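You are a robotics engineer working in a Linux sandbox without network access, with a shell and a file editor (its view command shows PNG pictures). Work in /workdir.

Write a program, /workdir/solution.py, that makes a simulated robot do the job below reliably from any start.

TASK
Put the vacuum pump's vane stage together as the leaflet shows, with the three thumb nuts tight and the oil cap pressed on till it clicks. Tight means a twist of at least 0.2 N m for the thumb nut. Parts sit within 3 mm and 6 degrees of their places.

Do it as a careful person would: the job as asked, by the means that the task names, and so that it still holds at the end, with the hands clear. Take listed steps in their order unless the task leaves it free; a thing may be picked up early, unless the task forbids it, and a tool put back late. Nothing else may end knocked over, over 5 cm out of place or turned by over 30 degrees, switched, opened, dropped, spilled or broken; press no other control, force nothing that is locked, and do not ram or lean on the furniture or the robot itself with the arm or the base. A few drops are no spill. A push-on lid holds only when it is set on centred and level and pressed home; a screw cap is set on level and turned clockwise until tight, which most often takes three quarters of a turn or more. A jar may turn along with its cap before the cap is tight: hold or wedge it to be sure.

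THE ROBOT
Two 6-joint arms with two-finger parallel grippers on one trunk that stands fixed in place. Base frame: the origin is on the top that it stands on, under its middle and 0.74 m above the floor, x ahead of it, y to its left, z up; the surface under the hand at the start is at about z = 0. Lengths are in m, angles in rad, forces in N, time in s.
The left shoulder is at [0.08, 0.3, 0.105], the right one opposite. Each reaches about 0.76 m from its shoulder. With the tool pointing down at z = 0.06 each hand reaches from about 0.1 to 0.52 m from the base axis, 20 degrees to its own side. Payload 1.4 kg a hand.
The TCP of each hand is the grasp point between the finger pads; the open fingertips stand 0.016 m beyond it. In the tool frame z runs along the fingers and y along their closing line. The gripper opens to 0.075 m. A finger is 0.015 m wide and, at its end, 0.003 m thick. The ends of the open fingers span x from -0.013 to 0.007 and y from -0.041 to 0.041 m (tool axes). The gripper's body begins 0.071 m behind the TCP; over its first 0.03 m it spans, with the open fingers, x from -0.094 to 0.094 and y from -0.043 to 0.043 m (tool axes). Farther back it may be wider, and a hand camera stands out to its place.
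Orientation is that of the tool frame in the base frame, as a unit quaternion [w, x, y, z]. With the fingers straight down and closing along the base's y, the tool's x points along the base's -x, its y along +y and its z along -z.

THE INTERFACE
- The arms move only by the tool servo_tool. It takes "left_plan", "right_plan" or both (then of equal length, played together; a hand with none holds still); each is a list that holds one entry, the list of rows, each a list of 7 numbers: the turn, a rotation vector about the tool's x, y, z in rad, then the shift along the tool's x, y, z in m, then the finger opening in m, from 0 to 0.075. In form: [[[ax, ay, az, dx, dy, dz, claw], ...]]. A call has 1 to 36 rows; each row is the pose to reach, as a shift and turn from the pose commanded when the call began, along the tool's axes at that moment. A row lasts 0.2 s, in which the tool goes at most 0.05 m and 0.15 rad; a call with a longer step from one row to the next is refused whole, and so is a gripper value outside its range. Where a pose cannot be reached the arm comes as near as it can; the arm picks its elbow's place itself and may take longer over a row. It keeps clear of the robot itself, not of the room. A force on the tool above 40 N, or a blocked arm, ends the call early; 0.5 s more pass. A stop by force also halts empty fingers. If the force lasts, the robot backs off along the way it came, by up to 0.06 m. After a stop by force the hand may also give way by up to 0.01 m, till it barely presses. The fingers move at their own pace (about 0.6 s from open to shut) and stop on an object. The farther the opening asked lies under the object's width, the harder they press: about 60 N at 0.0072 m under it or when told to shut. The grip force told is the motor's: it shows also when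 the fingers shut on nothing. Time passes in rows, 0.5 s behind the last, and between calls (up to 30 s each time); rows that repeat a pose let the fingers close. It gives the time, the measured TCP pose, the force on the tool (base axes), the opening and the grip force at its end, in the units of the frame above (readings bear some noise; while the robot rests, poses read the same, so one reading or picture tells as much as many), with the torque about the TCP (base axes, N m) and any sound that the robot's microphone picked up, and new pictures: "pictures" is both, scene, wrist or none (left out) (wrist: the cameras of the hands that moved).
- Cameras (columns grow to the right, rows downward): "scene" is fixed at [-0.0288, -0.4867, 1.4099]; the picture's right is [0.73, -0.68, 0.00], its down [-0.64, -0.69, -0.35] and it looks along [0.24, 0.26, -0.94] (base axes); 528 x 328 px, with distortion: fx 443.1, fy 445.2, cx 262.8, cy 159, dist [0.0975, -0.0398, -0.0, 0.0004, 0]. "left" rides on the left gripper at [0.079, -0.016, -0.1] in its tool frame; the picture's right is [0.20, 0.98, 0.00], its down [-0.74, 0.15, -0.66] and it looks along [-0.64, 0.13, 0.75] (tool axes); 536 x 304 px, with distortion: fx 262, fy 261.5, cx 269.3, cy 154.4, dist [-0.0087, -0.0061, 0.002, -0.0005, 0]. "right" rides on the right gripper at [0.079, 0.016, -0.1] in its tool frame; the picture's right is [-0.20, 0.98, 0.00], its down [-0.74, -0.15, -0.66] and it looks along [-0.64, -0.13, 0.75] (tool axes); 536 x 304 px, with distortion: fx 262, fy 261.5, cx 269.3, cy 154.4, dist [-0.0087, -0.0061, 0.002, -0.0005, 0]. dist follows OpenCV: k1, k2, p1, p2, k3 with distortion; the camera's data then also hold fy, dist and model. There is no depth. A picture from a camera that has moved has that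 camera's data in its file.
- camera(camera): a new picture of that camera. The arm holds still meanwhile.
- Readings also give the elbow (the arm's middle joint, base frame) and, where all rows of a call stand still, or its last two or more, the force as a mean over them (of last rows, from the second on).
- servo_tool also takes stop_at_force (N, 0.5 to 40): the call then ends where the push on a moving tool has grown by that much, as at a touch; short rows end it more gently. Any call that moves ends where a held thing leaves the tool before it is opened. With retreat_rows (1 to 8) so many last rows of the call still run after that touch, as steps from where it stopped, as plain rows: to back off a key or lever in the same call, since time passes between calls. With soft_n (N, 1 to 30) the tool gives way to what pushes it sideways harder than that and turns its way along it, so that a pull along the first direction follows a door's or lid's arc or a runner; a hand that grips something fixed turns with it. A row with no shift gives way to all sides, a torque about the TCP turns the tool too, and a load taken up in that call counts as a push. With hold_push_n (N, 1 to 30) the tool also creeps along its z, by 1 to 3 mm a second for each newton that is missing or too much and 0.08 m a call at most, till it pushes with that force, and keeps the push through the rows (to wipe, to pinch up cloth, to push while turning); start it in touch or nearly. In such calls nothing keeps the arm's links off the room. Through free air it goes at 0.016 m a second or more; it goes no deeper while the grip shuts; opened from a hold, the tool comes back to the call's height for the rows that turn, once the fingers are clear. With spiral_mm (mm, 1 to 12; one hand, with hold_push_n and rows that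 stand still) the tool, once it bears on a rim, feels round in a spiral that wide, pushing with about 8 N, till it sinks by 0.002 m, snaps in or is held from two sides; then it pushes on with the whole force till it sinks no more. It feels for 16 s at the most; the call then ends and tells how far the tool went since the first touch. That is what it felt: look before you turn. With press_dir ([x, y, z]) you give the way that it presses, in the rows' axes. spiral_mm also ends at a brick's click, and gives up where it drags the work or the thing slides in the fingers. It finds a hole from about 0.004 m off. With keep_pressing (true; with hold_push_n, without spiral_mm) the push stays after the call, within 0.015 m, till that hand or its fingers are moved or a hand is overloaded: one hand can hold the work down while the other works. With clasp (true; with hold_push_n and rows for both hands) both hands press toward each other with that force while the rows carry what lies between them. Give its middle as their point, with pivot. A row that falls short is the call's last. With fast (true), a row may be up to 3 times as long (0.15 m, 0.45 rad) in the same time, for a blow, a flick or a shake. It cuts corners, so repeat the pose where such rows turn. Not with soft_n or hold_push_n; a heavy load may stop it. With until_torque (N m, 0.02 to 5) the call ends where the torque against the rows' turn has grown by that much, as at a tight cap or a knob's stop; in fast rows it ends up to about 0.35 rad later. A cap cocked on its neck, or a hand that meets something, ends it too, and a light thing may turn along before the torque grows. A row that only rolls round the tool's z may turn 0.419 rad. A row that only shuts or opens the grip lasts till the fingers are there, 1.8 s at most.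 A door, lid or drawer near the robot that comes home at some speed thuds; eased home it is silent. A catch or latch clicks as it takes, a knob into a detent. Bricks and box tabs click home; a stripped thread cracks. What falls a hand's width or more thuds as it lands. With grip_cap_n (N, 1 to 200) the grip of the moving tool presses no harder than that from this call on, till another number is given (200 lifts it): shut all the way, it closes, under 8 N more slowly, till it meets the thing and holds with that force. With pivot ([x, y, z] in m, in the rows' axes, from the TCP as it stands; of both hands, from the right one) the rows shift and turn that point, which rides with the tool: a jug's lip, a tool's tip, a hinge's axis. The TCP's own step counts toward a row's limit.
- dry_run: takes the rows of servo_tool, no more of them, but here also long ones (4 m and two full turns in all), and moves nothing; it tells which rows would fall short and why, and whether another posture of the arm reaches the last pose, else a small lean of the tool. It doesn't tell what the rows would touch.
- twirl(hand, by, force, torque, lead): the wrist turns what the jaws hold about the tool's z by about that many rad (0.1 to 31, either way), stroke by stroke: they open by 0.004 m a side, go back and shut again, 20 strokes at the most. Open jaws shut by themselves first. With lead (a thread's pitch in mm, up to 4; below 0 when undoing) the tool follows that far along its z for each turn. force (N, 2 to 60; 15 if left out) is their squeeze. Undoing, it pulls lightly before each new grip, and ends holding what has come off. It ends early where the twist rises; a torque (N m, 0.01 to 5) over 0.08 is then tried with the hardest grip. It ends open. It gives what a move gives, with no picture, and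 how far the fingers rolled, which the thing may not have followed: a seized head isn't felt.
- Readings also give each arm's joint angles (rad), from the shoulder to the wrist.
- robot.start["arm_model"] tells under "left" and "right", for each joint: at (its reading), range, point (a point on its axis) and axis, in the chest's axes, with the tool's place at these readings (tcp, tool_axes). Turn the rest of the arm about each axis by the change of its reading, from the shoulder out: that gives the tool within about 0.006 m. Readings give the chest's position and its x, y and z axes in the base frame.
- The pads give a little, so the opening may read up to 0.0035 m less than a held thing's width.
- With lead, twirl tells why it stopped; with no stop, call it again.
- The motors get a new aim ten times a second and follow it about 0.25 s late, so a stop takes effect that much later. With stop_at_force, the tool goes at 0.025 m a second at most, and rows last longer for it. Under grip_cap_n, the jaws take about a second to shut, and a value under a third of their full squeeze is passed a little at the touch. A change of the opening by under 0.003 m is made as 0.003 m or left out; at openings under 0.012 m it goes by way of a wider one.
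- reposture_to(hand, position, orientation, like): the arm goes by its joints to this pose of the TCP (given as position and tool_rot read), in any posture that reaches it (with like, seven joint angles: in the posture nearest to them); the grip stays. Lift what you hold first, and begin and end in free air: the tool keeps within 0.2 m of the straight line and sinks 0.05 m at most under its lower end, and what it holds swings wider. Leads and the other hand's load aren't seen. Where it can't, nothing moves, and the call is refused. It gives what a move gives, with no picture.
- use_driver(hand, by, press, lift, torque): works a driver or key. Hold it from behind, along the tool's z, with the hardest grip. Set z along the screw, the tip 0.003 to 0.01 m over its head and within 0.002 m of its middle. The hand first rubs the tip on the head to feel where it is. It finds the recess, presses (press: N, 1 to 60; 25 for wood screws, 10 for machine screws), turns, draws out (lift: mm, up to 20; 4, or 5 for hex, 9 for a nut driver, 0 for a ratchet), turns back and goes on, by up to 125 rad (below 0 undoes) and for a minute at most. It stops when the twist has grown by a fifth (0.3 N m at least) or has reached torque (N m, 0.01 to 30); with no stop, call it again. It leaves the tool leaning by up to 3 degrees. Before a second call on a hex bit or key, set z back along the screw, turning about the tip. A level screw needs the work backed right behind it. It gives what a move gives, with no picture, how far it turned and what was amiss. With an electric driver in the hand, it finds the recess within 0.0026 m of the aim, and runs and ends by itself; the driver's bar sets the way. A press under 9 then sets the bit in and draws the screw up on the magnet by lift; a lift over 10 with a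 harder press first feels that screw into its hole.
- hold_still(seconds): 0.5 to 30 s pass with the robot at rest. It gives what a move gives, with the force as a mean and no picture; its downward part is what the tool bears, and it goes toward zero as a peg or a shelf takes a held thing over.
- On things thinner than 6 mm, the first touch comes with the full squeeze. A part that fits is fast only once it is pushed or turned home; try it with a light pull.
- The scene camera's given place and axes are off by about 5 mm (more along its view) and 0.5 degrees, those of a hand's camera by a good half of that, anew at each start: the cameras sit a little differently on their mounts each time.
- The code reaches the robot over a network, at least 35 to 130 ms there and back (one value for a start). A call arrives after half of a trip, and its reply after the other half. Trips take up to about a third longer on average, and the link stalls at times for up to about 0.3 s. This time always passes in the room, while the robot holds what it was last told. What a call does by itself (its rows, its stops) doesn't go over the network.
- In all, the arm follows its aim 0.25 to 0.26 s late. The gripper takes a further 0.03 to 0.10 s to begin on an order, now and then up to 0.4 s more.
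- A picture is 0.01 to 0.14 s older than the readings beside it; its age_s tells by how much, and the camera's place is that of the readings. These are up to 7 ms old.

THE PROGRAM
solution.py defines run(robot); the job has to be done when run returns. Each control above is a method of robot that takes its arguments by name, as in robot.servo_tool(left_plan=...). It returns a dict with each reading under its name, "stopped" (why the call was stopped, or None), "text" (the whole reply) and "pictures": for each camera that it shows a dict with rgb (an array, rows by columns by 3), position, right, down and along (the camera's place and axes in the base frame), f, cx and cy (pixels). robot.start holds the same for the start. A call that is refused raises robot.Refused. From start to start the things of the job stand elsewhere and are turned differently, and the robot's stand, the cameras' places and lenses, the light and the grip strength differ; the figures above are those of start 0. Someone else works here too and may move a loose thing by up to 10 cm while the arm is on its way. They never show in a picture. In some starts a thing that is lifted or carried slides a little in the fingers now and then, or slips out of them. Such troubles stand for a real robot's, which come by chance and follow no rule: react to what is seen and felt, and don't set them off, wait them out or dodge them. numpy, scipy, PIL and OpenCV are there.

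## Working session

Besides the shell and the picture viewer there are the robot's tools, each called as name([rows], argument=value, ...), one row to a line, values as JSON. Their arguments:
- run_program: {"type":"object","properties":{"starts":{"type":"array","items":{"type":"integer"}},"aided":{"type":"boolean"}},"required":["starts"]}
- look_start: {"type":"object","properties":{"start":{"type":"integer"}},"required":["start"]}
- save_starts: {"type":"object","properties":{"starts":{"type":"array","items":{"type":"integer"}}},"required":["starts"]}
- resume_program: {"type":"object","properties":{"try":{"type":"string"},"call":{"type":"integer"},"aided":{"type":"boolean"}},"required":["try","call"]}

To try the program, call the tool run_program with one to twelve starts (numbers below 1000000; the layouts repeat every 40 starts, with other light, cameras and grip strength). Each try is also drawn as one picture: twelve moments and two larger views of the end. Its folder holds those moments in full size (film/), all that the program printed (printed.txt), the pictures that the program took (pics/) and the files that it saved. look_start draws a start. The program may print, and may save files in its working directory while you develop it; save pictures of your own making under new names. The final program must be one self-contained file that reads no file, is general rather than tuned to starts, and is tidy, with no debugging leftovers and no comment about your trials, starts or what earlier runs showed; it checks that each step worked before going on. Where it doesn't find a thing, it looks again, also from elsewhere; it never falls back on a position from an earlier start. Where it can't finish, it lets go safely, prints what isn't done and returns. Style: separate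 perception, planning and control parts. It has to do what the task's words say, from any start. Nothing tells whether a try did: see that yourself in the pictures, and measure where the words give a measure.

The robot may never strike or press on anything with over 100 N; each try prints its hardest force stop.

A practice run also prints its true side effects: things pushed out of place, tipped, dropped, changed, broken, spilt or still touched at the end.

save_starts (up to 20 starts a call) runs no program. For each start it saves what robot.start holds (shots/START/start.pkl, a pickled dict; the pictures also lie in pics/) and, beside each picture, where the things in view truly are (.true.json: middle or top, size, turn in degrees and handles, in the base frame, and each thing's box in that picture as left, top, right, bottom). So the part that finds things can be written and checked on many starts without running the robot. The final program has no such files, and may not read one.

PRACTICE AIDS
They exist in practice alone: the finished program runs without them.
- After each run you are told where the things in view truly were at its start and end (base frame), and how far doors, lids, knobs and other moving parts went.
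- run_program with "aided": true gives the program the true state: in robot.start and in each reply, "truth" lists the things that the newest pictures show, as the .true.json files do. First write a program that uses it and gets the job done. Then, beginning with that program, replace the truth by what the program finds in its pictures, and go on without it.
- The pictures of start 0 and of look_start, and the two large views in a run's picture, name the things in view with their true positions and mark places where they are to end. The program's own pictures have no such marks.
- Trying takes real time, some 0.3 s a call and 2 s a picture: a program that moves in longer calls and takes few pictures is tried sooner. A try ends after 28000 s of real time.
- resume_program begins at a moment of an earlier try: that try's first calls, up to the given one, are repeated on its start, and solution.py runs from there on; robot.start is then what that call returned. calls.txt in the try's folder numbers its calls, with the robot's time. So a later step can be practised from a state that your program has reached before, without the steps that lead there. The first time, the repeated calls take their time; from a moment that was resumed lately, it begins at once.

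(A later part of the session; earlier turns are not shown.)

```bash
cd /workdir && cat src/50_planning.py
```

```text
# ======================================================================================
# Planning: free space, routes, and the choice of arm and grip
# ======================================================================================

PARKED = np.array([-0.8, -0.25, 1.55, 1.4, np.pi / 2, 0])
TUCKED = np.array([-0.45, 1.2, 1.4, np.pi / 2, 0])  # all joints but the first, so that the arm swings past the mast
HAND_BULK = np.array([[0, 0, -0.03], [-0.04, 0, -0.09], [0.04, 0, -0.09]])
EASY_LOW = np.maximum(JOINT_LOW, [-2.3, -0.5, 0.55, -2, 0.5, -3])
NATURAL_DOWN = unit(np.array([0.176, 0, 1]))  # in the tool frame, as the hand works best leaning a little
APPROACH = 0.03  # the height from which the fingers come down on a thing
LETTING_GO = np.array([0, 0.005])  # how much wider than a thing the fingers are, before and after
LEAFLET_BERTH = 0.012  # it is only ever seen from afar


class Seat:
    """A place for a thing, in the frame of the thing that takes it. Heights count from that place: the
    thing meets the first rim at mouth, and the fingers let go at release. push is in N."""

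    def __init__(self, kind, parent, local, mouth=0.0, release=0.0, push=0.0):
        self.kind, self.parent, self.local, self.push = kind, parent, local, push
        self.mouth, self.release, self.entry = mouth * MM, release * MM, (mouth + 16) * MM
        self.thing, self.done = None, False

    def pose(self, height=0.0):
        return shift(0, 0, height) @ (np.eye(4) if self.parent is None else self.parent.pose()) @ self.local

    def expect(self, height, doubt_mm):
        """Puts the estimate of its thing in line with it, at about a height."""
        self.thing.put(self.parent, self.local @ shift(0, 0, height), spread(1, 1, 0.6, doubt_mm))

    def offset(self, thing):
        """The turn and shift from the seat to the thing along the base's axes, less the turn that a round
        thing doesn't show."""
        T = inverse(self.pose()) @ thing.pose()
        return np.kron(np.eye(2), self.pose()[:3, :3]) @ untwist(T @ spin(Z, -yaw_of(T)) if thing.kind.round else T)


def ease(q):
    """Like joint_margin, but it also keeps the arm from folding onto itself or stretching straight."""
    return np.minimum(joint_margin(q), np.nan_to_num((q - EASY_LOW).min(-1), nan=-1.0))


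def is_parked(hand):
    return abs(hand.q - PARKED).max() < 0.1


def between(waypoints, step=0.03):
    """Joint vectors along straight lines through the waypoints, the first one included."""
    parts = [np.asarray(waypoints[:1])]
    for a, b in zip(waypoints, waypoints[1:]):
        parts.append(np.linspace(a, b, int(abs((b - a) * [1, 1, 1, 0.7, 0.6, 0.4]).max() / step) + 2)[1:])
    return np.concatenate(parts)


class Planner:
    def __init__(self, world, seed):
        self.world, self.random = world, np.random.default_rng(seed)

    @staticmethod
    def link_spheres(points):
        """Spheres along the upper arm, the forearm and the wrist."""
        centres = [points[..., a, :] + t * (points[..., a + 1, :] - points[..., a, :])
                   for a, ts in ((1, (0.25, 0.5, 0.75, 1)), (2, (0.25, 0.5, 0.75, 1)), (3, (1,))) for t in ts]
        return np.stack(centres, -2), np.full(len(centres), 0.045)

    @staticmethod
    def with_load(hand, spheres, ignore, pad):
        """Some spheres of a hand, and more on the skin of what it holds."""
        if hand.held is None or hand.held is ignore:
            return spheres
        skin = apply(hand.held.local, hand.held.shape.skin)
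        return np.r_[spheres, np.c_[skin, np.full(len(skin), pad)]]

    def elbow_room(self, hand, q, ignore=None):
        """The least distance of the hand from its own upper arm, and of both from the stand."""
        T, points, _ = hand.chain.links(q)
        guard = self.with_load(hand, guard_spheres(hand.camera_y), ignore, 0.015)
        centres, upper_arm = apply(T, guard[:, :3]), np.linspace(points[:, 1], points[:, 2], 14, axis=1)
        distance = np.minimum(norm(centres[:, :, None] - upper_arm[:, None]).min(2) - 0.03, STAND.distance(centres))
        links, radii = self.link_spheres(points)
        return np.minimum((distance - guard[:, 3]).min(1), (STAND.solids[0].distance(links) - radii).min(1))

    def clearance(self, hand, q, gap, ignore=None, alone=False, table=True):
        """The least distance of the arm and its load from the table, the things and the other arm."""
        T, points, _ = hand.chain.links(q + hand.error(q))
        own = self.with_load(hand, hand_spheres(gap, hand.camera_y), ignore, 0)
        links, link_radii = self.link_spheres(points)
        centres, radii = np.concatenate([apply(T, own[:, :3]), links[:, 3:]], 1), np.r_[own[:, 3], link_radii[3:]]
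        least = (centres[..., 2] - radii).min(1) if table else np.ones(len(q))
        for other in () if alone else set(self.world.hands.values()) - {hand}:
            T_other, points, _ = other.chain.links(other.q)
            bulk = np.r_[self.link_spheres(points)[0], apply(T_other, HAND_BULK)]
            least = np.minimum(least, (norm(centres[:, :, None] - bulk) - radii[:, None] - 0.075).min((1, 2)))
        for thing in self.world.things:
            if thing is not hand.held and thing is not ignore:
                local = apply(inverse(thing.pose()), centres)
                near = norm(local - thing.shape.middle) - radii < thing.shape.radius + 0.03
                if near.any():
                    distance = np.ones(near.shape)
                    distance[near] = thing.shape.distance(local[near]) - LEAFLET_BERTH * (thing.kind is LEAFLET)
                    least = np.minimum(least, (distance - radii).min(1))
        return least

    def may_open(self, hand, opening):
        """Whether the fingers have room to go to another opening where they are."""
        rooms = [self.clearance(hand, hand.q[None], gap, alone=True, table=False)[0]
                 for gap in np.linspace(hand.gap, opening, 6)]
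        return min(rooms) > min(0.004, rooms[0] - MM)

    @staticmethod
    def raised(hand, q, height):
        """The joints with the tool lifted by shoulder and elbow alone."""
        q = q.copy()
        for _ in range(4):
            J = hand.chain.jacobian(q, hand.chain.tool(q)[:3, 3])[3:, 1:3]
            q[1:3] += np.linalg.solve(J.T @ J + 1e-3 * np.eye(2), J.T @ Z * height / 4)
        return np.clip(q, EASY_LOW + 0.03, JOINT_HIGH - 0.03)

    def is_free(self, hand, path, gap, care):
        """Whether the path keeps its distance from all else, or near its ends no less than there."""
        tcp = hand.chain.tool(path)[:, :3, 3]
        leeway = [0.2 * care * np.maximum(norm(tcp - tcp[k]) - 0.03, 0) - 0.002 / care for k in (0, -1)]

        def enough(room, wanted):
            return (room >= np.minimum(care * wanted, np.minimum(room[0] + leeway[0], room[-1] + leeway[1]))).all()
        return enough(self.elbow_room(hand, path), 0.025) and enough(self.clearance(hand, path, gap), 0.014)

    def route(self, hand, goal, gap):
        """A free path of joint vectors from where the arm is to the goal."""
        ways = [[self.raised(hand, hand.q + share * (goal - hand.q), h) for h in (0.03, 0.06, 0.1, 0.15)]
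                for share in (0, 0.5, 1)]
        detours = [[]] + [[via] for via in ways[0] + ways[1] + ways[2]]
        detours += [[a, b] for a in ways[0] + ways[1] for b in ways[2]]
        detours.sort(key=lambda vias: len(between([hand.q, *vias, goal])))
        detours.append([ways[0][1], np.r_[hand.q[0], TUCKED], np.r_[goal[0], TUCKED], ways[2][1]])
        detours.append(detours[-1][1:3])
        for _ in range(60):
            via = self.raised(hand, (hand.q + goal) / 2 + self.random.normal(0, [0.4, 0.4, 0.3, 0.4, 0.2, 0.6]), 0.12)
            detours.append([ways[0][1]] * self.random.integers(2) + [via] + [ways[2][1]] * self.random.integers(2))
        for care, vias in itertools.product((1.0, 0.5), detours):
            path = between([hand.q, *vias, goal])
            if self.is_free(hand, path, gap, care):
                return path
        raise Trouble("there is no free way for the arm")

    def cost(self, hand, tools, rises, gaps, ignore, least=-0.002, leeway=0.0):
        """How awkward each tool pose is, if the tool also has to reach the rises straight above it. It needs a least
        clearance at one or more openings; a leeway (in rad) lets it come nearer to the limits of joints and lean."""
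        q = np.array([hand.joints_for(shift(0, 0, rise) @ tools) for rise in rises])
        margin, lean = ease(q).min(0), angle_between(tools[..., :3, :3] @ NATURAL_DOWN, -Z)
        cost, usable = np.full(margin.shape, np.inf), (margin > 0.07 - leeway) & (lean < 58 * DEG + leeway)
        if usable.any():
            room = np.min([self.clearance(hand, q[0][usable], gap, ignore, alone=True)
                           for gap in np.atleast_1d(gaps)], axis=0)
            elbow_room = np.min([self.elbow_room(hand, level[usable], ignore) for level in q], axis=0)
            strain = 30 * np.maximum(0.25 - margin[usable], 0) ** 2 + 4000 * np.maximum(0.03 - elbow_room, 0) ** 2
            tightness = 0.004 / (np.clip(room, 0, 0.012) + 0.001) - 3000 * np.minimum(room, 0)
            enough = (room > least) & (elbow_room > least / 2 - 0.004)
            cost[usable] = np.where(enough, strain + tightness + lean[usable] ** 2, np.inf)
        return cost

    def grip_costs(self, hand, thing, seat=None):
        """The cost of each grip on a thing, where it is or in a seat. Rows: its turns; columns: its grips."""
        kind, cost = thing.kind, thing.kind.costs / 2
        T = seat.pose(seat.release) if seat else thing.pose()
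        rise, play, least = (seat.entry - seat.release, LETTING_GO, 0.0) if seat else (APPROACH, 0.007, -0.002)
        if seat is None and hand in thing.barred:
            cost[thing.barred[hand]] = np.inf
        if seat is None and thing.misses >= 3 and thing.is_small_and_loose():
            cost[:] = np.inf
        if kind.round:  # across its axis, the fingers can always close level
            cost[abs(kind.grips[:, :3, 1] @ T[2, :3]) > abs(kind.grips[:, 2, 1]) + 0.14] = np.inf
        for width, aside in np.unique(np.c_[kind.widths, kind.asides], axis=0):
            same, aside = (kind.widths == width) & (kind.asides == aside), 0 if seat else aside
            tools = T @ kind.grips[same] @ shift(0, aside, 0)
            cost[same] += self.cost(hand, tools, (0, rise), width + 2 * abs(aside) + play, thing, least)
        return cost.reshape(len(kind.turns), -1)

    def grips(self, things, seat):
        """The ways to carry one of the things to a seat in one grip, best first: (thing, hand, grip index)."""
        options = []
        for hand in self.world.hands.values():
            picking = np.array([self.grip_costs(hand, thing) for thing in things])
            if np.isfinite(picking).any():
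                cost = (picking + self.grip_costs(hand, things[0], seat).min(0)).reshape(len(things), -1)
                options += [(cost[i, k], things[i], hand, k) for i, k in np.argwhere(np.isfinite(cost))]
        return [option[1:] for option in sorted(options, key=lambda option: option[0])]

    def free_places(self, thing, near):
        """Places on the table with room for a thing, in the order of their detour on its way to a point."""
        places = np.mgrid[0.2:0.48:0.03, -0.5:0.51:0.03, 0:1].reshape(3, -1).T
        room = np.minimum(STAND.distance(places + 0.003 * Z), self.world.distance(places + 0.003 * Z, but=thing))
        places = places[room > thing.shape.radius + 0.03]
        return places[np.argsort(norm(places - thing.middle()) + norm(places - near))]

    def spare_seat(self, thing, seat):
        """A free place on the table, standing or lying, that the thing can be brought to and from which it
        gets to its seat with the least fuss."""
        def holds(where):
            return np.concatenate([self.grip_costs(hand, thing, where).min(0) for hand in self.world.hands.values()])

        def seats(rests):
            return [Seat(kind, None, shift(place) @ spin(Z, self.random.uniform(0, 2 * np.pi)) @ rest)
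                    for place in places for rest in rests]
        kind, held = thing.kind, isinstance(thing.parent, Hand)
        places = self.free_places(thing, (seat or thing).pose()[:3, 3])[:80:2]
        steady = seats(kind.rests[:2])
        spares = steady + seats(kind.topples)
        there = np.array([holds(spare) for spare in spares])
        onward, transfer = (there + (holds(seat) if seat else 0)).min(1), (there[:, None] + there).min(2)
        onward[len(steady):] = 20
        for _ in range(2):
            onward = np.minimum(onward, (transfer + onward).min(1) + 3)
        total = onward + (0 if held else (there + holds(None)).min(1))
        if held:  # failing all else, it is let down as it hangs in the fingers
            x, y, z = thing.pose()[2, :3]
            as_it_hangs = kind.resting(np.arctan2(np.hypot(x, y), z), np.arctan2(x, y))
            for spare in [spares[k] for k in np.argsort(total)] + seats([as_it_hangs]):
                if self.best_turn(thing.parent, spare) is not None:
                    return spare
        elif np.isfinite(total.min()):
            return spares[total.argmin()]
        thing.barred, thing.misses = {}, 0
        raise Trouble("there is no way to grip it")

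    def rough_grips(self, thing):
        """Tool poses, from the middle of a thing in a tight spot, at which the wide open fingers only just
        get round its top, best first: (hand, pose). One finger may be close to it and the other far off,
        and both may stop a little short of its middle."""
        yaw, pitch, roll = self.random.uniform([0, -48, -8], [360, 65, 8], (6000, 3)).T * DEG
        side, short = self.random.integers(-1, 2, len(yaw)), self.random.choice([0, 0.003, 0.006], len(yaw))
        tools = spin(Z, yaw) @ spin(X, roll) @ spin(Y, -pitch) @ DOWN
        along, across = spin(Z, yaw)[:, :3, 0], spin(Z, yaw)[:, :3, 1]
        skin = apply(thing.pose(), thing.shape.skin) - thing.middle()
        half_width, short = abs(skin @ across.T).max(0), np.minimum(short, 0.55 * abs(skin @ along.T).max(0))
        beside = across * (side * (half_width + 0.004))[:, None] - along * (short * np.sign(pitch))[:, None]
        height = max(skin[:, 2].max() - 0.007, skin[:, 2].min() + 0.002)
        tools = shift(beside + height * Z) @ tools @ shift(-FINGER_TIP.mean(0) - np.outer(side, Y) * WIDE_OPEN / 2)
        hands = list(self.world.hands.values())
        cost = np.array([self.cost(hand, shift(thing.middle()) @ tools, (0, APPROACH), WIDE_OPEN, thing, 0.0)
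                         for hand in hands])
        cost += 100 * (half_width + short) + self.random.uniform(0, 0.3, cost.shape)
        best = np.argsort(cost, axis=None)[:min(30, np.isfinite(cost).sum())]
        return [(hands[h], tools[k]) for h, k in zip(*np.unravel_index(best, cost.shape))]

    def fingertips_on(self, hand, thing):
        """The pose in the thing at which the shut fingertips touch the highest place of its top."""
        crown = thing.kind.crowns[apply(thing.pose(), thing.kind.crowns)[:, 2].argmax()]
        cost = self.cost(hand, thing.pose() @ shift(crown + 0.002 * Z) @ FINGERTIPS, (0, APPROACH), 0.0, thing)
        if np.isinf(cost.min()):
            raise Trouble("the fingertips cannot get on top of it")
        return shift(crown) @ FINGERTIPS[(cost + abs(FINGERTIPS[:, 2, 0])).argmin()]

    def viewpoint(self, hand, point, distance, unlike, axis):
        """A tool pose from which the camera sees a point well: from above, along an axis, and from
        another side than before. Where there is no room, it stays a little farther off."""
        yaw, pitch, farther = np.array(list(itertools.product(ALL_ROUND, PITCHES, (0, 0.025, 0.05)))).T
        tools = spin(Z, yaw * DEG) @ spin(Y, -pitch * DEG) @ DOWN
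        rays = tools[:, :3, :3] @ hand.camera.local[:3, :3] @ unit(np.array([0, -0.28, 1]))
        tools[:, :3, 3] = point - tools[:, :3, :3] @ hand.camera.local[:3, 3] - (distance + farther[:, None]) * rays
        cost = self.cost(hand, tools, (0,), WIDE_OPEN, None, 0.035) + 80 * farther
        cost += angle_between(rays, -Z) ** 2 + 1.2 * (1 - (rays @ axis) ** 2)
        cost += 0.1 * np.nan_to_num(abs(hand.joints_for(tools) - hand.q).max(1))
        cost += 40 * np.maximum(tools[:, 0, 3] - 0.48, 0)  # other things may stand at the back of the bench
        for eye in unlike:
            cost += 3 * np.exp(-(angle_between(rays, point - eye) / 0.4) ** 2)
        return tools[cost.argmin()] if np.isfinite(cost.min()) else None

    def stroke(self, nut, seat):
        """A hand, and a long clockwise run of grips on a nut that it can sweep through, in the seat's frame."""
        options = []
        for grips, hand in itertools.product(NUT_SWEEPS, self.world.hands.values()):
            free = self.cost(hand, seat.pose() @ grips, (0, APPROACH), NUT_OPENING, nut, 0.003) < 2.5
            run = max(np.split(grips, np.flatnonzero(~free)), key=len)[1:]
            options.append((hand, run[max(0, len(run) - 36) // 2:][:36]))
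        hand, run = max(options, key=lambda option: min(len(option[1]), 30) - is_parked(option[0]))
        if len(run) < 6:
            raise Trouble("the fingers have no room to turn it")
        return hand, run

    def best_turn(self, hand, seat):
        """The turn in the seat that suits the hand that holds the thing; None if it is out of reach."""
        thing = hand.held
        tools = seat.pose(seat.release) @ thing.kind.turns @ inverse(thing.local)
        cost = self.cost(hand, tools, (0, seat.entry - seat.release), hand.gap + LETTING_GO, thing, -0.003, leeway=0.07)
        return thing.kind.turns[cost.argmin()] if np.isfinite(cost.min()) else None


class Reach:
    """One way for a hand to take a thing: how wide it opens, the height from which it comes down, which
    is clear of all around, and the room that the fingers have on the way."""

    def __init__(self, planner, thing, hand, k):
        self.planner, self.thing, self.hand, self.k = planner, thing, hand, k
        plays = np.arange(0.002, 0.0081, 0.0015)
        gaps = np.minimum(thing.kind.widths[k] + 2 * (abs(thing.kind.asides[k]) + plays), WIDE_OPEN)
        self.opening = gaps[np.minimum([self.room_at([0], gap)[0] for gap in gaps], plays).argmax()]
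        heights = np.arange(6) * APPROACH / 2
        rooms = self.room_at(heights, self.opening)
        best = 2 + np.minimum(rooms[2:], 0.012).argmax()
        self.height, self.room = heights[best], rooms[:best + 1].min()

    def pose(self, height=0.0):
        kind = self.thing.kind
        return shift(0, 0, height) @ self.thing.pose() @ kind.grips[self.k] @ shift(0, kind.asides[self.k], 0)

    def joints(self, heights):
        return self.hand.joints_for(shift(np.outer(heights, Z)) @ self.pose())

    def room_at(self, heights, gap):
        q = self.joints(heights)
        room = self.planner.clearance(self.hand, np.nan_to_num(q), gap, self.thing, alone=True, table=False)
        return np.where(ease(q) > 0, room, -1)


class Lookout:
    """Chooses from where to look for things: high postures in which the camera looks nearly straight down."""

    def __init__(self, world, planner):
        self.world, self.planner = world, planner
        cells = np.mgrid[0:0.7:0.025, -0.8:0.81:0.025, 0.02:0.03].reshape(3, -1).T
        reach = np.min([norm(cells - hand.chain.base) for hand in world.hands.values()], axis=0)
        self.cells = cells[(reach < 0.68) & (STAND.distance(cells) > 0.02)]
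        hand = world.hands["left"]
        q = planner.random.uniform([-1.9, -0.4, 1.0, 0.9, 0.7, -1.95], [0.9, 0.4, 2.0, 1.45, 2.4, 1.95], (30000, 6))
        tool = hand.chain.tool(q)
        self.postures = q[(abs(tool[:, 2, 3] - 0.32) < 0.05) & (tool[:, 1, 3] > 0.02)
                          & ((tool @ hand.camera.local)[:, 2, 2] < -0.85)][:400]

    @staticmethod
    def close_to(point):
        """The place where a thing was lost, and a ring of places to which it may have rolled."""
        ring = point + 0.15 * spin(Z, np.arange(7) * 2 * np.pi / 7)[:, :3, 0]
        return [point, *ring[in_work_area(ring)]]

    def expectation(self, near=None):
        """How likely each cell is to hold a missing thing: close to where it was, or among the others."""
        known = [thing.pose()[:2, 3] for thing in self.world.things if thing.parent is None]
        middle = np.mean([(0.3, 0.0)] * 2 + known, axis=0)
        likely = np.exp(-0.5 * norm((self.cells[:, :2] - middle) / [0.3, 0.4]) ** 2)
        return likely if near is None else likely + 200 * np.exp(-0.5 * (norm(self.cells - near) / 0.08) ** 2)

    def coverage(self, hand, q, kinds):
        """For each kind, posture and cell: how well a thing that stands there would show, from 0 to 1."""
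        cameras = hand.pose_at(q) @ hand.camera.local
        seen = (self.cells - cameras[:, None, :3, 3]) @ cameras[:, :3, :3]
        room, sharpness = room_in_view(seen), np.clip((0.66 - norm(seen)) / 0.16, 0, 1)
        return sharpness * [np.clip((room - min(kind.shape.radius, 0.07)) / 0.04 + 0.3, 0, 1) for kind in kinds]

    def next_view(self, kinds, wanted):
        """The hand and posture that show most of the wanted cells for the least travel."""
        options = []
        for hand in self.world.hands.values():
            gain = np.einsum("kpc,kc->p", self.coverage(hand, self.postures, kinds), wanted)
            gain *= np.minimum(self.planner.clearance(hand, self.postures, 0.0, alone=True),
                               self.planner.elbow_room(hand, self.postures)) > 0.04
            gain /= 1 + 0.06 * abs(self.postures - hand.q).max(1) + 0.3 * is_parked(hand)
            options.append((gain.max(), hand, self.postures[gain.argmax()]))
        return max(options, key=lambda option: option[0])[1:]
```

```bash
cd /workdir && cat src/60_control.py; cat build.py; ls dev src; cat src/01_trace.py
```

```text
# ======================================================================================
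# Control: moving one arm against the friction of its joints
# ======================================================================================

def read_pose(reply, name):
    w, x, y, z = reply[name + "_tool_rot"]
    return pose(Rotation.from_quat([x, y, z, w]).as_matrix(), reply[name + "_position"])


def read_joints(reply, hand):
    """The joint readings, sharpened by the tool's pose, which is told with more digits."""
    q = np.array(reply[hand.name + "_joint angles"])[[0, 1, 3, 4, 5, 6]]
    T, told = hand.chain.tool(q), read_pose(reply, hand.name)
    miss = np.r_[untwist(told @ inverse(T))[:3], told[:3, 3] - T[:3, 3]]
    J, weight = hand.chain.jacobian(q, T[:3, 3]), np.repeat([8e-4, 1e-4], 3) ** -2
    return q + np.linalg.solve(J.T @ (J * weight[:, None]) + np.eye(6) / 7e-4 ** 2, J.T @ (weight * miss))


STIFFNESS = np.array([80.0, 80, 80, 10, 10, 10])  # of the joints, in N m per rad
SCATTER = np.array([2.1, 3.6, 4.2, 3.3, 2.3, 2.8]) * 1e-3  # of where they come to rest


class Lag:
    """A joint stops short of its aim by its friction, and droops under weight. This learns by how
    much, with a small Kalman filter for each joint."""

    def __init__(self, hand):
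        self.hand = hand
        # Columns: friction and its growth with reach and with load, then the same for droop.
        self.terms = MM * np.array([[10, 0, 0, 0, 0, 0], [20, 60, 30, -2, -10, -120], [21, 20, 35, -4, -30, -120],
                                    [24, 0, 250, 0, 0, -980], [22, 0, 200, 0, 0, -980], [18, 0, 0, 0, 0, -980]])
        sigma = abs(self.terms) * [0.25, 0.25, 0.8, 0.25, 0.25, 0.25] + MM * np.array([1, 15, 0, 3, 25, 0])
        self.cov = sigma[:, :, None] ** 2 * np.eye(6)

    def causes(self, q, heading):
        own, load = self.hand.levers(q)
        own = own - [0, 0.25, 0.25, 0, 0, 0]
        return np.stack(np.broadcast_arrays(heading, heading * own, heading * abs(load), 1, own, load), -1)

    def aim(self, q, heading=0.0):
        """The aim that brings the joints to q, each coming from the side that its heading tells."""
        return q + (self.causes(q, heading) * self.terms).sum(-1)

    def learn(self, miss, heading, driven, scatter):
        self.cov[:, [0, 3], [0, 3]] += 0.0005 ** 2
        for j, causes in zip(np.flatnonzero(driven), self.causes(self.hand.q, heading)[driven]):
            gain = self.cov[j] @ causes / (causes @ self.cov[j] @ causes + scatter ** 2 + 0.1 * miss[j] ** 2)
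            self.terms[j] -= gain * miss[j]
            self.cov[j] -= np.outer(gain, causes @ self.cov[j])


class Arm:
    """Turns joint paths into rows for one arm, and passes what it is told on to the world."""

    def __init__(self, robot, world, hand):
        self.robot, self.world, self.hand, self.name = robot, world, hand, hand.name
        self.lag, self.command, self.opening, self.clicked = Lag(hand), None, WIDE_OPEN, False
        self.take(robot.hold_still(seconds=0.5))

    def take(self, reply):
        """Passes a reply's readings and pictures on to the world."""
        self.reply = reply
        self.clicked |= any(sound in str(reply.get("heard")) for sound in ("snap", "click"))
        for hand in self.world.hands.values():
            hand.moved_to(read_joints(reply, hand))
            hand.gap = reply[hand.name + "_finger_gap"]
        if reply.get("stopped") or any("out of reach" in key for key in reply):
            self.command = None
        empty = self.hand.gap < 0.5 * self.hand.held_gap or "left the tool" in str(reply["stopped"])
        if self.hand.held is not None and empty:
            self.world.lose(self.hand.held)
            raise Slip("it slipped out of the fingers")
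        if self.name in (reply.get("pictures") or {}):
            self.world.look(self.hand, reply["pictures"][self.name])

    def anchor(self):
        """Makes the commanded pose, which the rows count from, a known one."""
        T = self.hand.chain.tool(self.lag.aim(self.hand.q))
        x, y, z, w = Rotation.from_matrix(T[:3, :3]).as_quat().tolist()
        with contextlib.suppress(self.robot.Refused):
            self.take(self.robot.reposture_to(hand=self.name, position=T[:3, 3].tolist(), orientation=[w, x, y, z]))
        self.command = T

    def send(self, aims, look=False, openings=None, **options):
        """Runs through the joint aims, one row each, with more rows where a step is too long."""
        if self.command is None:
            self.anchor()
        chain = self.hand.chain
        openings = np.broadcast_to(self.opening if openings is None else openings, len(aims))
        rows, last = [], self.command
        for T, opening in zip(chain.tool(np.asarray(aims)), openings):
            step = untwist(inverse(last) @ T)
            count = int(max(norm(step[:3]) / 0.148, norm(step[3:]) / 0.049)) + 1
            rows += [(last @ twist(step * k / count), float(opening)) for k in range(1, count + 1)]
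            last = T
        self.opening = float(openings[-1])
        while rows and self.command is not None:
            now, rows = rows[:36], rows[36:]
            plan = [[*untwist(inverse(self.command) @ T).tolist(), opening] for T, opening in now]
            self.command = now[-1][0]
            self.take(self.robot.servo_tool(**{self.name + "_plan": [plan]}, **options,
                                            pictures="wrist" if look and not rows else "none"))
        return self.command is not None

    def paced(self, path, stride):
        """The path cut into rows of even length that start and end gently."""
        T = self.hand.chain.tool(path)
        turn = np.arccos(np.clip((np.einsum("nij,nij->n", T[1:, :3, :3], T[:-1, :3, :3]) - 1) / 2, -1, 1))
        along = np.r_[0, np.cumsum(np.maximum(norm(np.diff(T[:, :3, 3], axis=0)) / stride, turn / 0.125))]
        marks = np.cumsum(np.r_[0.5, np.ones(max(0, int(np.ceil(along[-1] - 1)))), 0.5])
        return np.array([np.interp(marks / marks[-1] * along[-1], along, joint) for joint in path.T]).T

    def follow(self, path, stride=0.04, look=False, learn=True, **options):
        """Follows a path of joint vectors that begins where the arm is."""
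        start = self.hand.q
        marks = self.paced(np.asarray(path), stride)
        steps = np.diff(marks, axis=0, prepend=start[None])
        heading = np.clip(steps / 0.0008, -1, 1)
        aims = self.lag.aim(np.r_[[start], marks, marks[-1:], marks[-1:]],
                            np.r_[heading[:1], heading, heading[-1:], 0 * heading[:1]])
        done = self.send(np.clip(aims, JOINT_LOW + 0.003, JOINT_HIGH - 0.003), look, **options)
        trace("follow", self, start, marks, aims, learn)
        miss = self.hand.q - marks[-1]
        far = abs(marks[-1] - start).max() > 0.4
        if done and learn:
            driven = (abs(heading[-1]) == 1) & (abs(marks[-1] - start) > 0.004) & (abs(miss) < 0.02)
            self.lag.learn(miss, heading[-1], driven, 0.01 if far else 0.004)
        if far or learn and abs(miss).max() > 0.015:
            self.command = None
        return done

    def line_to(self, tool):
        """The path that takes the true tool straight to a pose."""
        start = self.hand.pose()
        step = untwist(inverse(start) @ tool)
        count = int(max(norm(step[:3]) / 0.1, norm(step[3:]) / 0.01)) + 1
        path = self.hand.joints_for(np.array([start @ twist(step * k / count) for k in range(1, count + 1)]))
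        if joint_margin(path).min() < -0.04:
            raise Trouble("the arm cannot reach that pose")
        return np.r_[[self.hand.q], path]

    def move(self, tool, stride=0.012, **options):
        return self.follow(self.line_to(tool), stride, **options)

    def nudge(self, tool, point, tolerance, **options):
        """Corrects a small miss of a point that rides with the tool. Each joint that moves comes to
        rest a little at random, so only those move that are worth it."""
        hand = self.hand
        change = tool @ inverse(hand.pose())
        miss = np.r_[untwist(change)[:3], apply(change, point[None])[0] - point] / tolerance
        if norm(miss) > 6:
            return self.move(tool, **options)
        J = hand.chain.jacobian(hand.q + hand.error(hand.q), point) / tolerance[:, None]
        choices = []
        for moving in itertools.product((0, 1), repeat=6):
            A = J * moving
            step = np.linalg.solve(A.T @ A + np.eye(6) / 0.05 ** 2, A.T @ miss)
            outside = max(0.0, -joint_margin(hand.q + step))
            choices.append((np.sum((A @ step - miss) ** 2) + np.sum((A * SCATTER) ** 2) + 1e3 * outside, step))
        return self.follow([hand.q, hand.q + min(choices[1:], key=lambda choice: choice[0])[1]], **options)

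    def rise(self, height, **options):
        return self.move(shift(0, 0, height) @ self.hand.pose(), **options)

    def can_follow(self, path, opening):
        """Asks the robot whether it would let the arm go along a path."""
        if self.command is None:
            self.anchor()
        tools = self.hand.chain.tool(self.lag.aim(path[np.linspace(0, len(path) - 1, min(len(path), 36)).astype(int)]))
        plan = np.array([[*untwist(inverse(self.command) @ T), opening] for T in tools])
        for last, turn in itertools.pairwise(plan[:, :3]):
            if norm(turn - last) > np.pi:  # past half a turn, keep going the same way round
                turn *= 1 - 2 * np.pi / norm(turn)
        with contextlib.suppress(self.robot.Refused):
            return "fall short" not in self.robot.dry_run(**{self.name + "_plan": [plan.tolist()]})["text"]
        return False

    def press(self, force):
        """Pushes straight down with a force, or as much of it as the wrist bears, by aiming each joint
        past its place. Then it lets up again."""
        hand = self.hand
        torque = hand.chain.jacobian(hand.q + hand.error(hand.q), hand.pose()[:3, 3])[5] * -force
        torque *= min(1.0, 0.33 / abs(torque / STIFFNESS).max())
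        shares = np.r_[np.linspace(0, 1, 7)[1:], 1, 1, 1][:, None]
        self.send(self.lag.aim(hand.q + shares * torque / STIFFNESS, np.clip(torque, -1, 1)))
        self.rest(rows=2, look=True)

    def wring(self, path, torque, briskly):
        """Turns what the fingers hold clockwise along a path: briskly till it gets stiff, then in ever
        smaller steps till it withstands a torque at rest. Returns the most that it withstood."""
        hand, withstood = self.hand, [0.0]
        if briskly and self.follow(path, learn=False, until_torque=0.35):
            return 0.0
        fine = np.insert(path, range(1, len(path)), (path[1:] + path[:-1]) / 2, axis=0)
        k = norm(fine - hand.q).argmin()
        while withstood[-1] < torque and k < len(fine) - 1:
            k = min(k + 1 + int(14 * (torque - withstood[-1])) * (len(withstood) > 1), len(fine) - 1)
            self.send([self.lag.aim(fine[k], np.clip((fine[k] - fine[k - 1]) / 0.002, -1, 1))] * 3)
            wound_up = yaw_of(hand.chain.tool(hand.q) @ inverse(hand.chain.tool(fine[k]))) * STIFFNESS[5]
            withstood.append(min(self.reply[self.name + "_ft_torque"][2], wound_up + 0.1))
            trace("wring", k, self.reply[self.name + "_ft_torque"][2], round(wound_up, 2))
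        return max(withstood)

    def is_gripping(self):
        return self.opening == 0 and self.hand.gap > 0.002

    def shut_on(self, width):
        self.rest(0.0, rows=4)
        trace("gap", self.hand.gap / MM, width / MM)
        if abs(self.hand.gap + MM - width) > 3 * MM:
            raise Trouble("the fingers missed it")

    def open_by(self, width):
        self.rest(min(self.hand.gap + width, WIDE_OPEN), rows=3)

    def feel_in(self, force, radius):
        """Presses down and feels round in a spiral till the held thing sinks."""
        still, down = [[0.0] * 6 + [self.opening]] * 2, (-self.hand.pose()[2, :3]).tolist()
        reply = self.robot.servo_tool(**{self.name + "_plan": [still]}, hold_push_n=force, spiral_mm=radius / MM,
                                      press_dir=down, pictures="wrist")
        self.command = None
        self.take(reply)

    def rest(self, opening=None, rows=1, look=False, **options):
        """Stays put, perhaps to move the fingers or to take a picture."""
        return self.send([self.lag.aim(self.hand.q)] * rows, look, opening, **options)
import glob,sys,re
files=sorted(glob.glob('/workdir/src/*.py'))
def join(files): return '\n\n'.join(open(f).read().rstrip()+'\n' for f in files)
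code=join(files)
open('/workdir/dev/sol.py','w').write(code)
clean=re.sub(r'(?m)^ *trace\(.*\n','',join([f for f in files if '01_trace' not in f]))
assert not re.search(r'(?<!np\.)\btrace\(',clean); compile(clean,'clean','exec')
open('/workdir/dev/clean.py','w').write(clean)
if len(sys.argv)>1:
    if sys.argv[1]=='clean': open('/workdir/solution.py','w').write(clean)
    else: open('/workdir/solution.py','w').write(code+'\n\n'+''.join(open('/workdir/dev/'+f+'.py').read()+'\n' for f in ['harness']+sys.argv[1:] if f!='dev'))
dev:
__pycache__
capres.py
clean.py
cp.py
dbig.py
dpin.py
drep
drop.py
e1.py
e10.py
e11.py
e2.py
e3.py
e4.py
e5.py
e6.py
e7.py
e8.py
e9.py
ed.py
edge.py
ends.py
full.py
harness.py
kin.py
layouts.py
ld.py
mc.py
mkset.py
mo.py
nutrep.py
nutrep2.py
nutrep3.py
nutrep4.py
nutrep5.py
nutrep6.py
pfoot.py
picrep.py
plot.py
pm.py
probe.py
rep
replay.py
res.py
sim.py
sm
sol.py
sol_a.py
sol_b.py
sol_c.py
sol_d.py
surv.py
survrep.py
tr
truth.py
view.py

src:
00_head.py
01_trace.py
10_geometry.py
20_shapes.py
25_kinds.py
30_perception.py
35_world.py
50_planning.py
60_control.py
70_job.py
def trace(*args):
    pass
```

```bash
cd /workdir && cat dev/harness.py dev/full.py dev/res.py dev/drop.py dev/capres.py; cat dev/ed.py; cat dev/tr | head -40
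```

```text
import pickle as _pk, time as _time, traceback as _tb
np.set_printoptions(precision=2,suppress=True,linewidth=200)
class _Log:
    def __init__(s,name): s.f=open(name,'wb')
    def append(s,x): _pk.dump(x,s.f); s.f.flush()
LOG=_Log('calls.pkl'); EV=_Log('events.pkl'); _out=open('trace.txt','w'); NCALL=[0]
def say(*a):
    print(f'[{NCALL[0]}]',*a,file=_out,flush=True)
def trace(what,*a):
    if what=='sight':
        hand,thing,fit,T,cov=a
        if fit is not None:
            d=untwist(inverse(T)@fit.T)
            say(f'     see {thing.name[:9]:9s} sup {fit.support:.2f} len {fit.length:4.0f} chi {fit.surprise(T,cov):5.1f}',np.r_[d[:3]/DEG,d[3:]/MM].round(1))
            EV.append(dict(ev='sight',n=NCALL[0],hand=hand.name,name=thing.name,prior=T,fit=fit.T,info=fit.information,support=fit.support,length=fit.length,q=hand.q,gap=hand.gap,load=hand.held.kind.weight if hand.held else 0,
                held=thing.parent is hand,idx=thing.slot[0],blockers=[(getattr(next((k for k in KINDS_() if k.shape is s),None),'name',None),P) for s,P in W[0].blockers(hand,thing)]))
    elif what=='follow':
        arm,start,marks,aims,learn=a
        EV.append(dict(ev='follow',n=NCALL[0],hand=arm.name,start=start,marks=marks,aims=aims,end=arm.hand.q,load=arm.hand.held.kind.weight if arm.hand.held else 0,learn=learn))
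    elif what=='offset':
        e=a[0].offset(a[1]); say(a[2],(e[:3]/DEG).round(1),(e[3:]/MM).round(1))
    else: say(what,*a)
def KINDS_(): return [v for v in globals().values() if isinstance(v,Kind)]
W=[None]
class Logged:
    def __init__(s,robot): s.robot=robot; s.start=robot.start; s.Refused=robot.Refused; LOG.append(('start',{'n0':0},robot.start))
    def __getattr__(s,name):
        def call(**k):
            t=_time.time()
            try: r=getattr(s.robot,name)(**k)
            except s.robot.Refused as e:
                LOG.append((name,k,str(e))); NCALL[0]+=1; say('REFUSED',name,e); raise
            LOG.append((name,k,r)); NCALL[0]+=1
            if name=='dry_run': say('  dry',r['text'][:130]); NCALL[0]-=0; return r
            h=k.get('hand') or ('left' if 'left_plan' in k else 'right')
            known=('stopped','text','time_s','pictures','truth','chest position','chest axes')
            extra={a:b for a,b in r.items() if a not in known and not a.startswith(('left_','right_')) and 'joints allow' not in a}
            say(f"  {name} {h} rows {len(k.get(h+'_plan',[[]])[0])} t {r.get('time_s')} gap {r.get(h+'_finger_gap')} F {r.get(h+'_ft_force')} M {r.get(h+'_ft_torque')}",r.get('stopped') or '',extra or '')
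            return r
        return call
def dump(): pass
def checkpoint(job):
    arms=list(job.arms.values()); keep=[(a.robot,a.reply) for a in arms]
    for a in arms: a.robot=None; a.reply=None
    pic=job.world.picture; job.world.picture=None
    class P(_pk.Pickler):
        def persistent_id(s,o):
            for n,v in globals().items():
                if isinstance(v,Kind) and (o is v or o is v.shape): return n+('' if o is v else '.shape')
                if isinstance(v,type) and o is v: return n
    P(open(f'cp{NCALL[0]}.pkl','wb')).dump(job)
    for a,(x,y) in zip(arms,keep): a.robot=x; a.reply=y
    job.world.picture=pic; say('CHECKPOINT')
def restore(path,robot):
    class U(_pk.Unpickler):
        def persistent_load(s,n): return eval(n)
    job=U(open(path,'rb')).load(); W[0]=job.world
    for a in job.arms.values(): a.robot=robot; a.reply=robot.start
    NCALL[0]=int(path.split('cp')[-1].split('.')[0]); open('n0','w').write(str(NCALL[0])); return job
def tru(arm,name=None):
    return [(t['name'][-5:],[round(c*1e3) for c in t['centre']],t['yaw'],t['tilt']) for t in arm.reply.get('truth',[]) if (t['name'].endswith(name) if name else abs(t['centre'][0]-.3)<.06 and t['centre'][2]>.05)]

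def dev_run(robot,resume=None,first=None):
    robot=Logged(robot)
    job=restore(resume,robot) if resume else Job(robot); W[0]=job.world
    try:
        if resume:
            job.world.lost_near=getattr(job.world,'lost_near',None)
            for h in job.world.hands.values(): h.held_gap=getattr(h,'held_gap',0)
            if not hasattr(job,'to_do'): job.to_do={k:n-sum(t.fitted for t in job.world.all(k)) for k,n in PARTS.items()}
        else: job.survey(); checkpoint(job)
        if first: first(job)
        skip={k:PARTS[k]-n for k,n in job.to_do.items()}
        for seat in job.seats():
            if skip[seat.kind]: skip[seat.kind]-=1; continue
            job.complete(seat); say('DONE',seat.kind.name);  checkpoint(job); dump()
    except Exception: say(_tb.format_exc()); print(_tb.format_exc()[-150:])
    try:
        job.finish()
        if 'truth' in robot.start: robot.camera(camera='scene')
    except Exception: say(_tb.format_exc()); print(_tb.format_exc()[-150:])
    dump()
def dev_run(robot,resume=None,first=None,stop=None):
    robot=Logged(robot)
    job=restore(resume,robot) if resume else Job(robot); W[0]=job.world
    try:
        if not resume: job.log=[]; job.persist('table',job.survey); checkpoint(job)
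        if first: first(job)
        for k,seat in enumerate(job.seats()):
            if k<len(job.log): seat.__dict__.update(job.log[k].__dict__); continue
            if stop and stop(job,seat): break
            job.complete(seat); job.log.append(seat); say('DONE',seat.kind.name);  checkpoint(job)
    except Exception: say(_tb.format_exc()); print(_tb.format_exc()[-150:])
    try:
        job.finish(); job.report()
        if 'truth' in robot.start: robot.camera(camera='scene')
    except Exception: say(_tb.format_exc()); print(_tb.format_exc()[-150:])
run=dev_run
def _first(job):
    seat=job.log.pop(); job.world.lose(seat.thing); job.to_do[NUT]+=1; NCALL[0]=275; open('n0','w').write('275')
    for a in job.arms.values():
        a.command=None; a.take(a.robot.start); a.opening=a.hand.gap
def run(robot): dev_run(robot,'/workdir/runs/056_start439/cp275.pkl',_first,stop=lambda job,seat: len(job.log)>=11)
DROPS={'dowel pin':(2,),'vane':(2,),'end cover':(1,),'thumb nut':(1,3),'oil cap':(1,)}
ROWS=(0,12)
_rng=np.random.default_rng(int(_time.time()*1e3)%2**31); _count={}; _due=[None]; _armed=[False]
_grasp,_send,_complete=World.grasp,Arm.send,Job.complete
def complete(self,seat):
    n=seat.kind.name; _count[n]=_count.get(n,0)+1; _armed[0]=_count[n] in DROPS.get(n,()); _complete(self,seat)
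def grasp(self,hand,thing,k):
    _grasp(self,hand,thing,k)
    _due[0]=[int(_rng.integers(*ROWS)),1] if _armed[0] else None; _armed[0]=False
def send(self,aims,look=False,openings=None,**o):
    if _due[0] and self.hand.held is not None and openings is None:
        if _due[0][1]: _due[0][1]-=1
        else:
            n=min(_due[0][0],len(aims)-3); _due[0]=None; name=self.hand.held.name
            a=np.r_[aims[:n+2],[aims[min(n+1,len(aims)-1)]]*5]; op=np.zeros(len(a)); op[n:n+3]=self.hand.gap+0.01
            say('FORCED DROP',name,n,self.hand.chain.tool(aims[n])[:3,3]*1e3)
            try: return _send(self,a,look,op,**o)
            finally:
                r=self.robot.camera(camera='scene'); say('TRUTH',[(t['centre'],t['tilt'],t['yaw']) for t in r.get('truth',[]) if t['name'].endswith(name) and (t['tilt'] or name[0] not in 'dv')])
    return _send(self,aims,look,openings,**o)
World.grasp,Arm.send,Job.complete=grasp,send,complete
def run(robot):
    robot=Logged(robot); job=Job(robot); w=W[0]=job.world
    try:
        for arm in job.arms.values():
            if not is_parked(arm.hand): arm.follow(between([arm.hand.q, job.planner.raised(arm.hand, arm.hand.q, 0.1), TUCK(arm), PARKED]), look=True)
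        pump=w.add(PUMP,shift(.3,0,.05),spread(.05,.5,3,.3)); w.add(LEAFLET,shift(.579,-.196,0)@spin(Z,5*DEG),spread(.05,1,3,.3))
        w.add(PIN_RACK,shift(.38,.31,0),spread(.05,1,3,.3)); w.add(VANE_RACK,shift(.23,-.24,0),spread(.05,1,3,.3))
        far=lambda k,n:[w.add(k,shift(0,0,.001),spread(1,1,1,1),pump) for _ in range(n)]
        T=far(PIN,2)+far(ROTOR,1)+far(RING,1)+far(VANE,4)+[w.add(COVER,shift(0,0,STAGE_MM*MM),spread(.5,.5,.5,.5),pump)]
        T+=[w.add(NUT,shift(x*MM,y*MM,(STAGE_MM+COVER_MM)*MM),spread(.5,.5,.5,.5),pump) for x,y in STUDS]
        for t in T: t.fitted=True
        for t in T:
            if t.kind in (PIN,ROTOR,VANE): t.local=shift(0,0,-.035)
        for arm in job.arms.values():
            job.use(arm.hand); eyes=[]
            for d in (.38,.3,.25):
                job.look_at(arm,pump.middle(),d,eyes,WIDE_OPEN); eyes.append(arm.hand.camera.pose()[:3,3])
        w.lost_near=np.array([.05,.08,.005]); checkpoint(job)
        job.complete(list(job.seats())[-1])
    except Exception: say(_tb.format_exc()); print(_tb.format_exc()[-300:])
    job.finish(); job.report(); robot.camera(camera='scene')
def TUCK(arm): return np.r_[arm.hand.q[0],TUCKED]
def sub(f,a,b):
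    f='/workdir/'+f; s=open(f).read(); assert s.count(a)==1,(f,a,s.count(a)); open(f,'w').write(s.replace(a,b))
def span(f,a,b,new):
    f='/workdir/'+f; s=open(f).read(); i=s.index(a); j=s.index(b,i) if b else len(s); open(f,'w').write(s[:i]+new+s[j:])
G,S,K,P,W,L,C,J=['src/'+n+'.py' for n in ('10_geometry','20_shapes','25_kinds','30_perception','35_world','50_planning','60_control','70_job')]
#!/bin/bash
# usage: tr run[:start] [from] [to] [v|m]
r=${1%%:*}; s=${1#*:}; [ "$s" = "$1" ] && s='*'
f=$(ls -d /workdir/runs/$(printf %03d $r)_start$s | head -1)/trace.txt
awk -F'[][]' -v a=${2:-0} -v b=${3:-99999} '/^\[[0-9]+\]/{n=$2} n>=a&&n<=b' $f | if [ "$4" = v ]; then cat; elif [ "$4" = m ]; then grep -v "     see "; else grep -v -e "     see " -e "servo_tool.*\]  $" -e reposture; fi | cut -c1-${COLS:-200}
```

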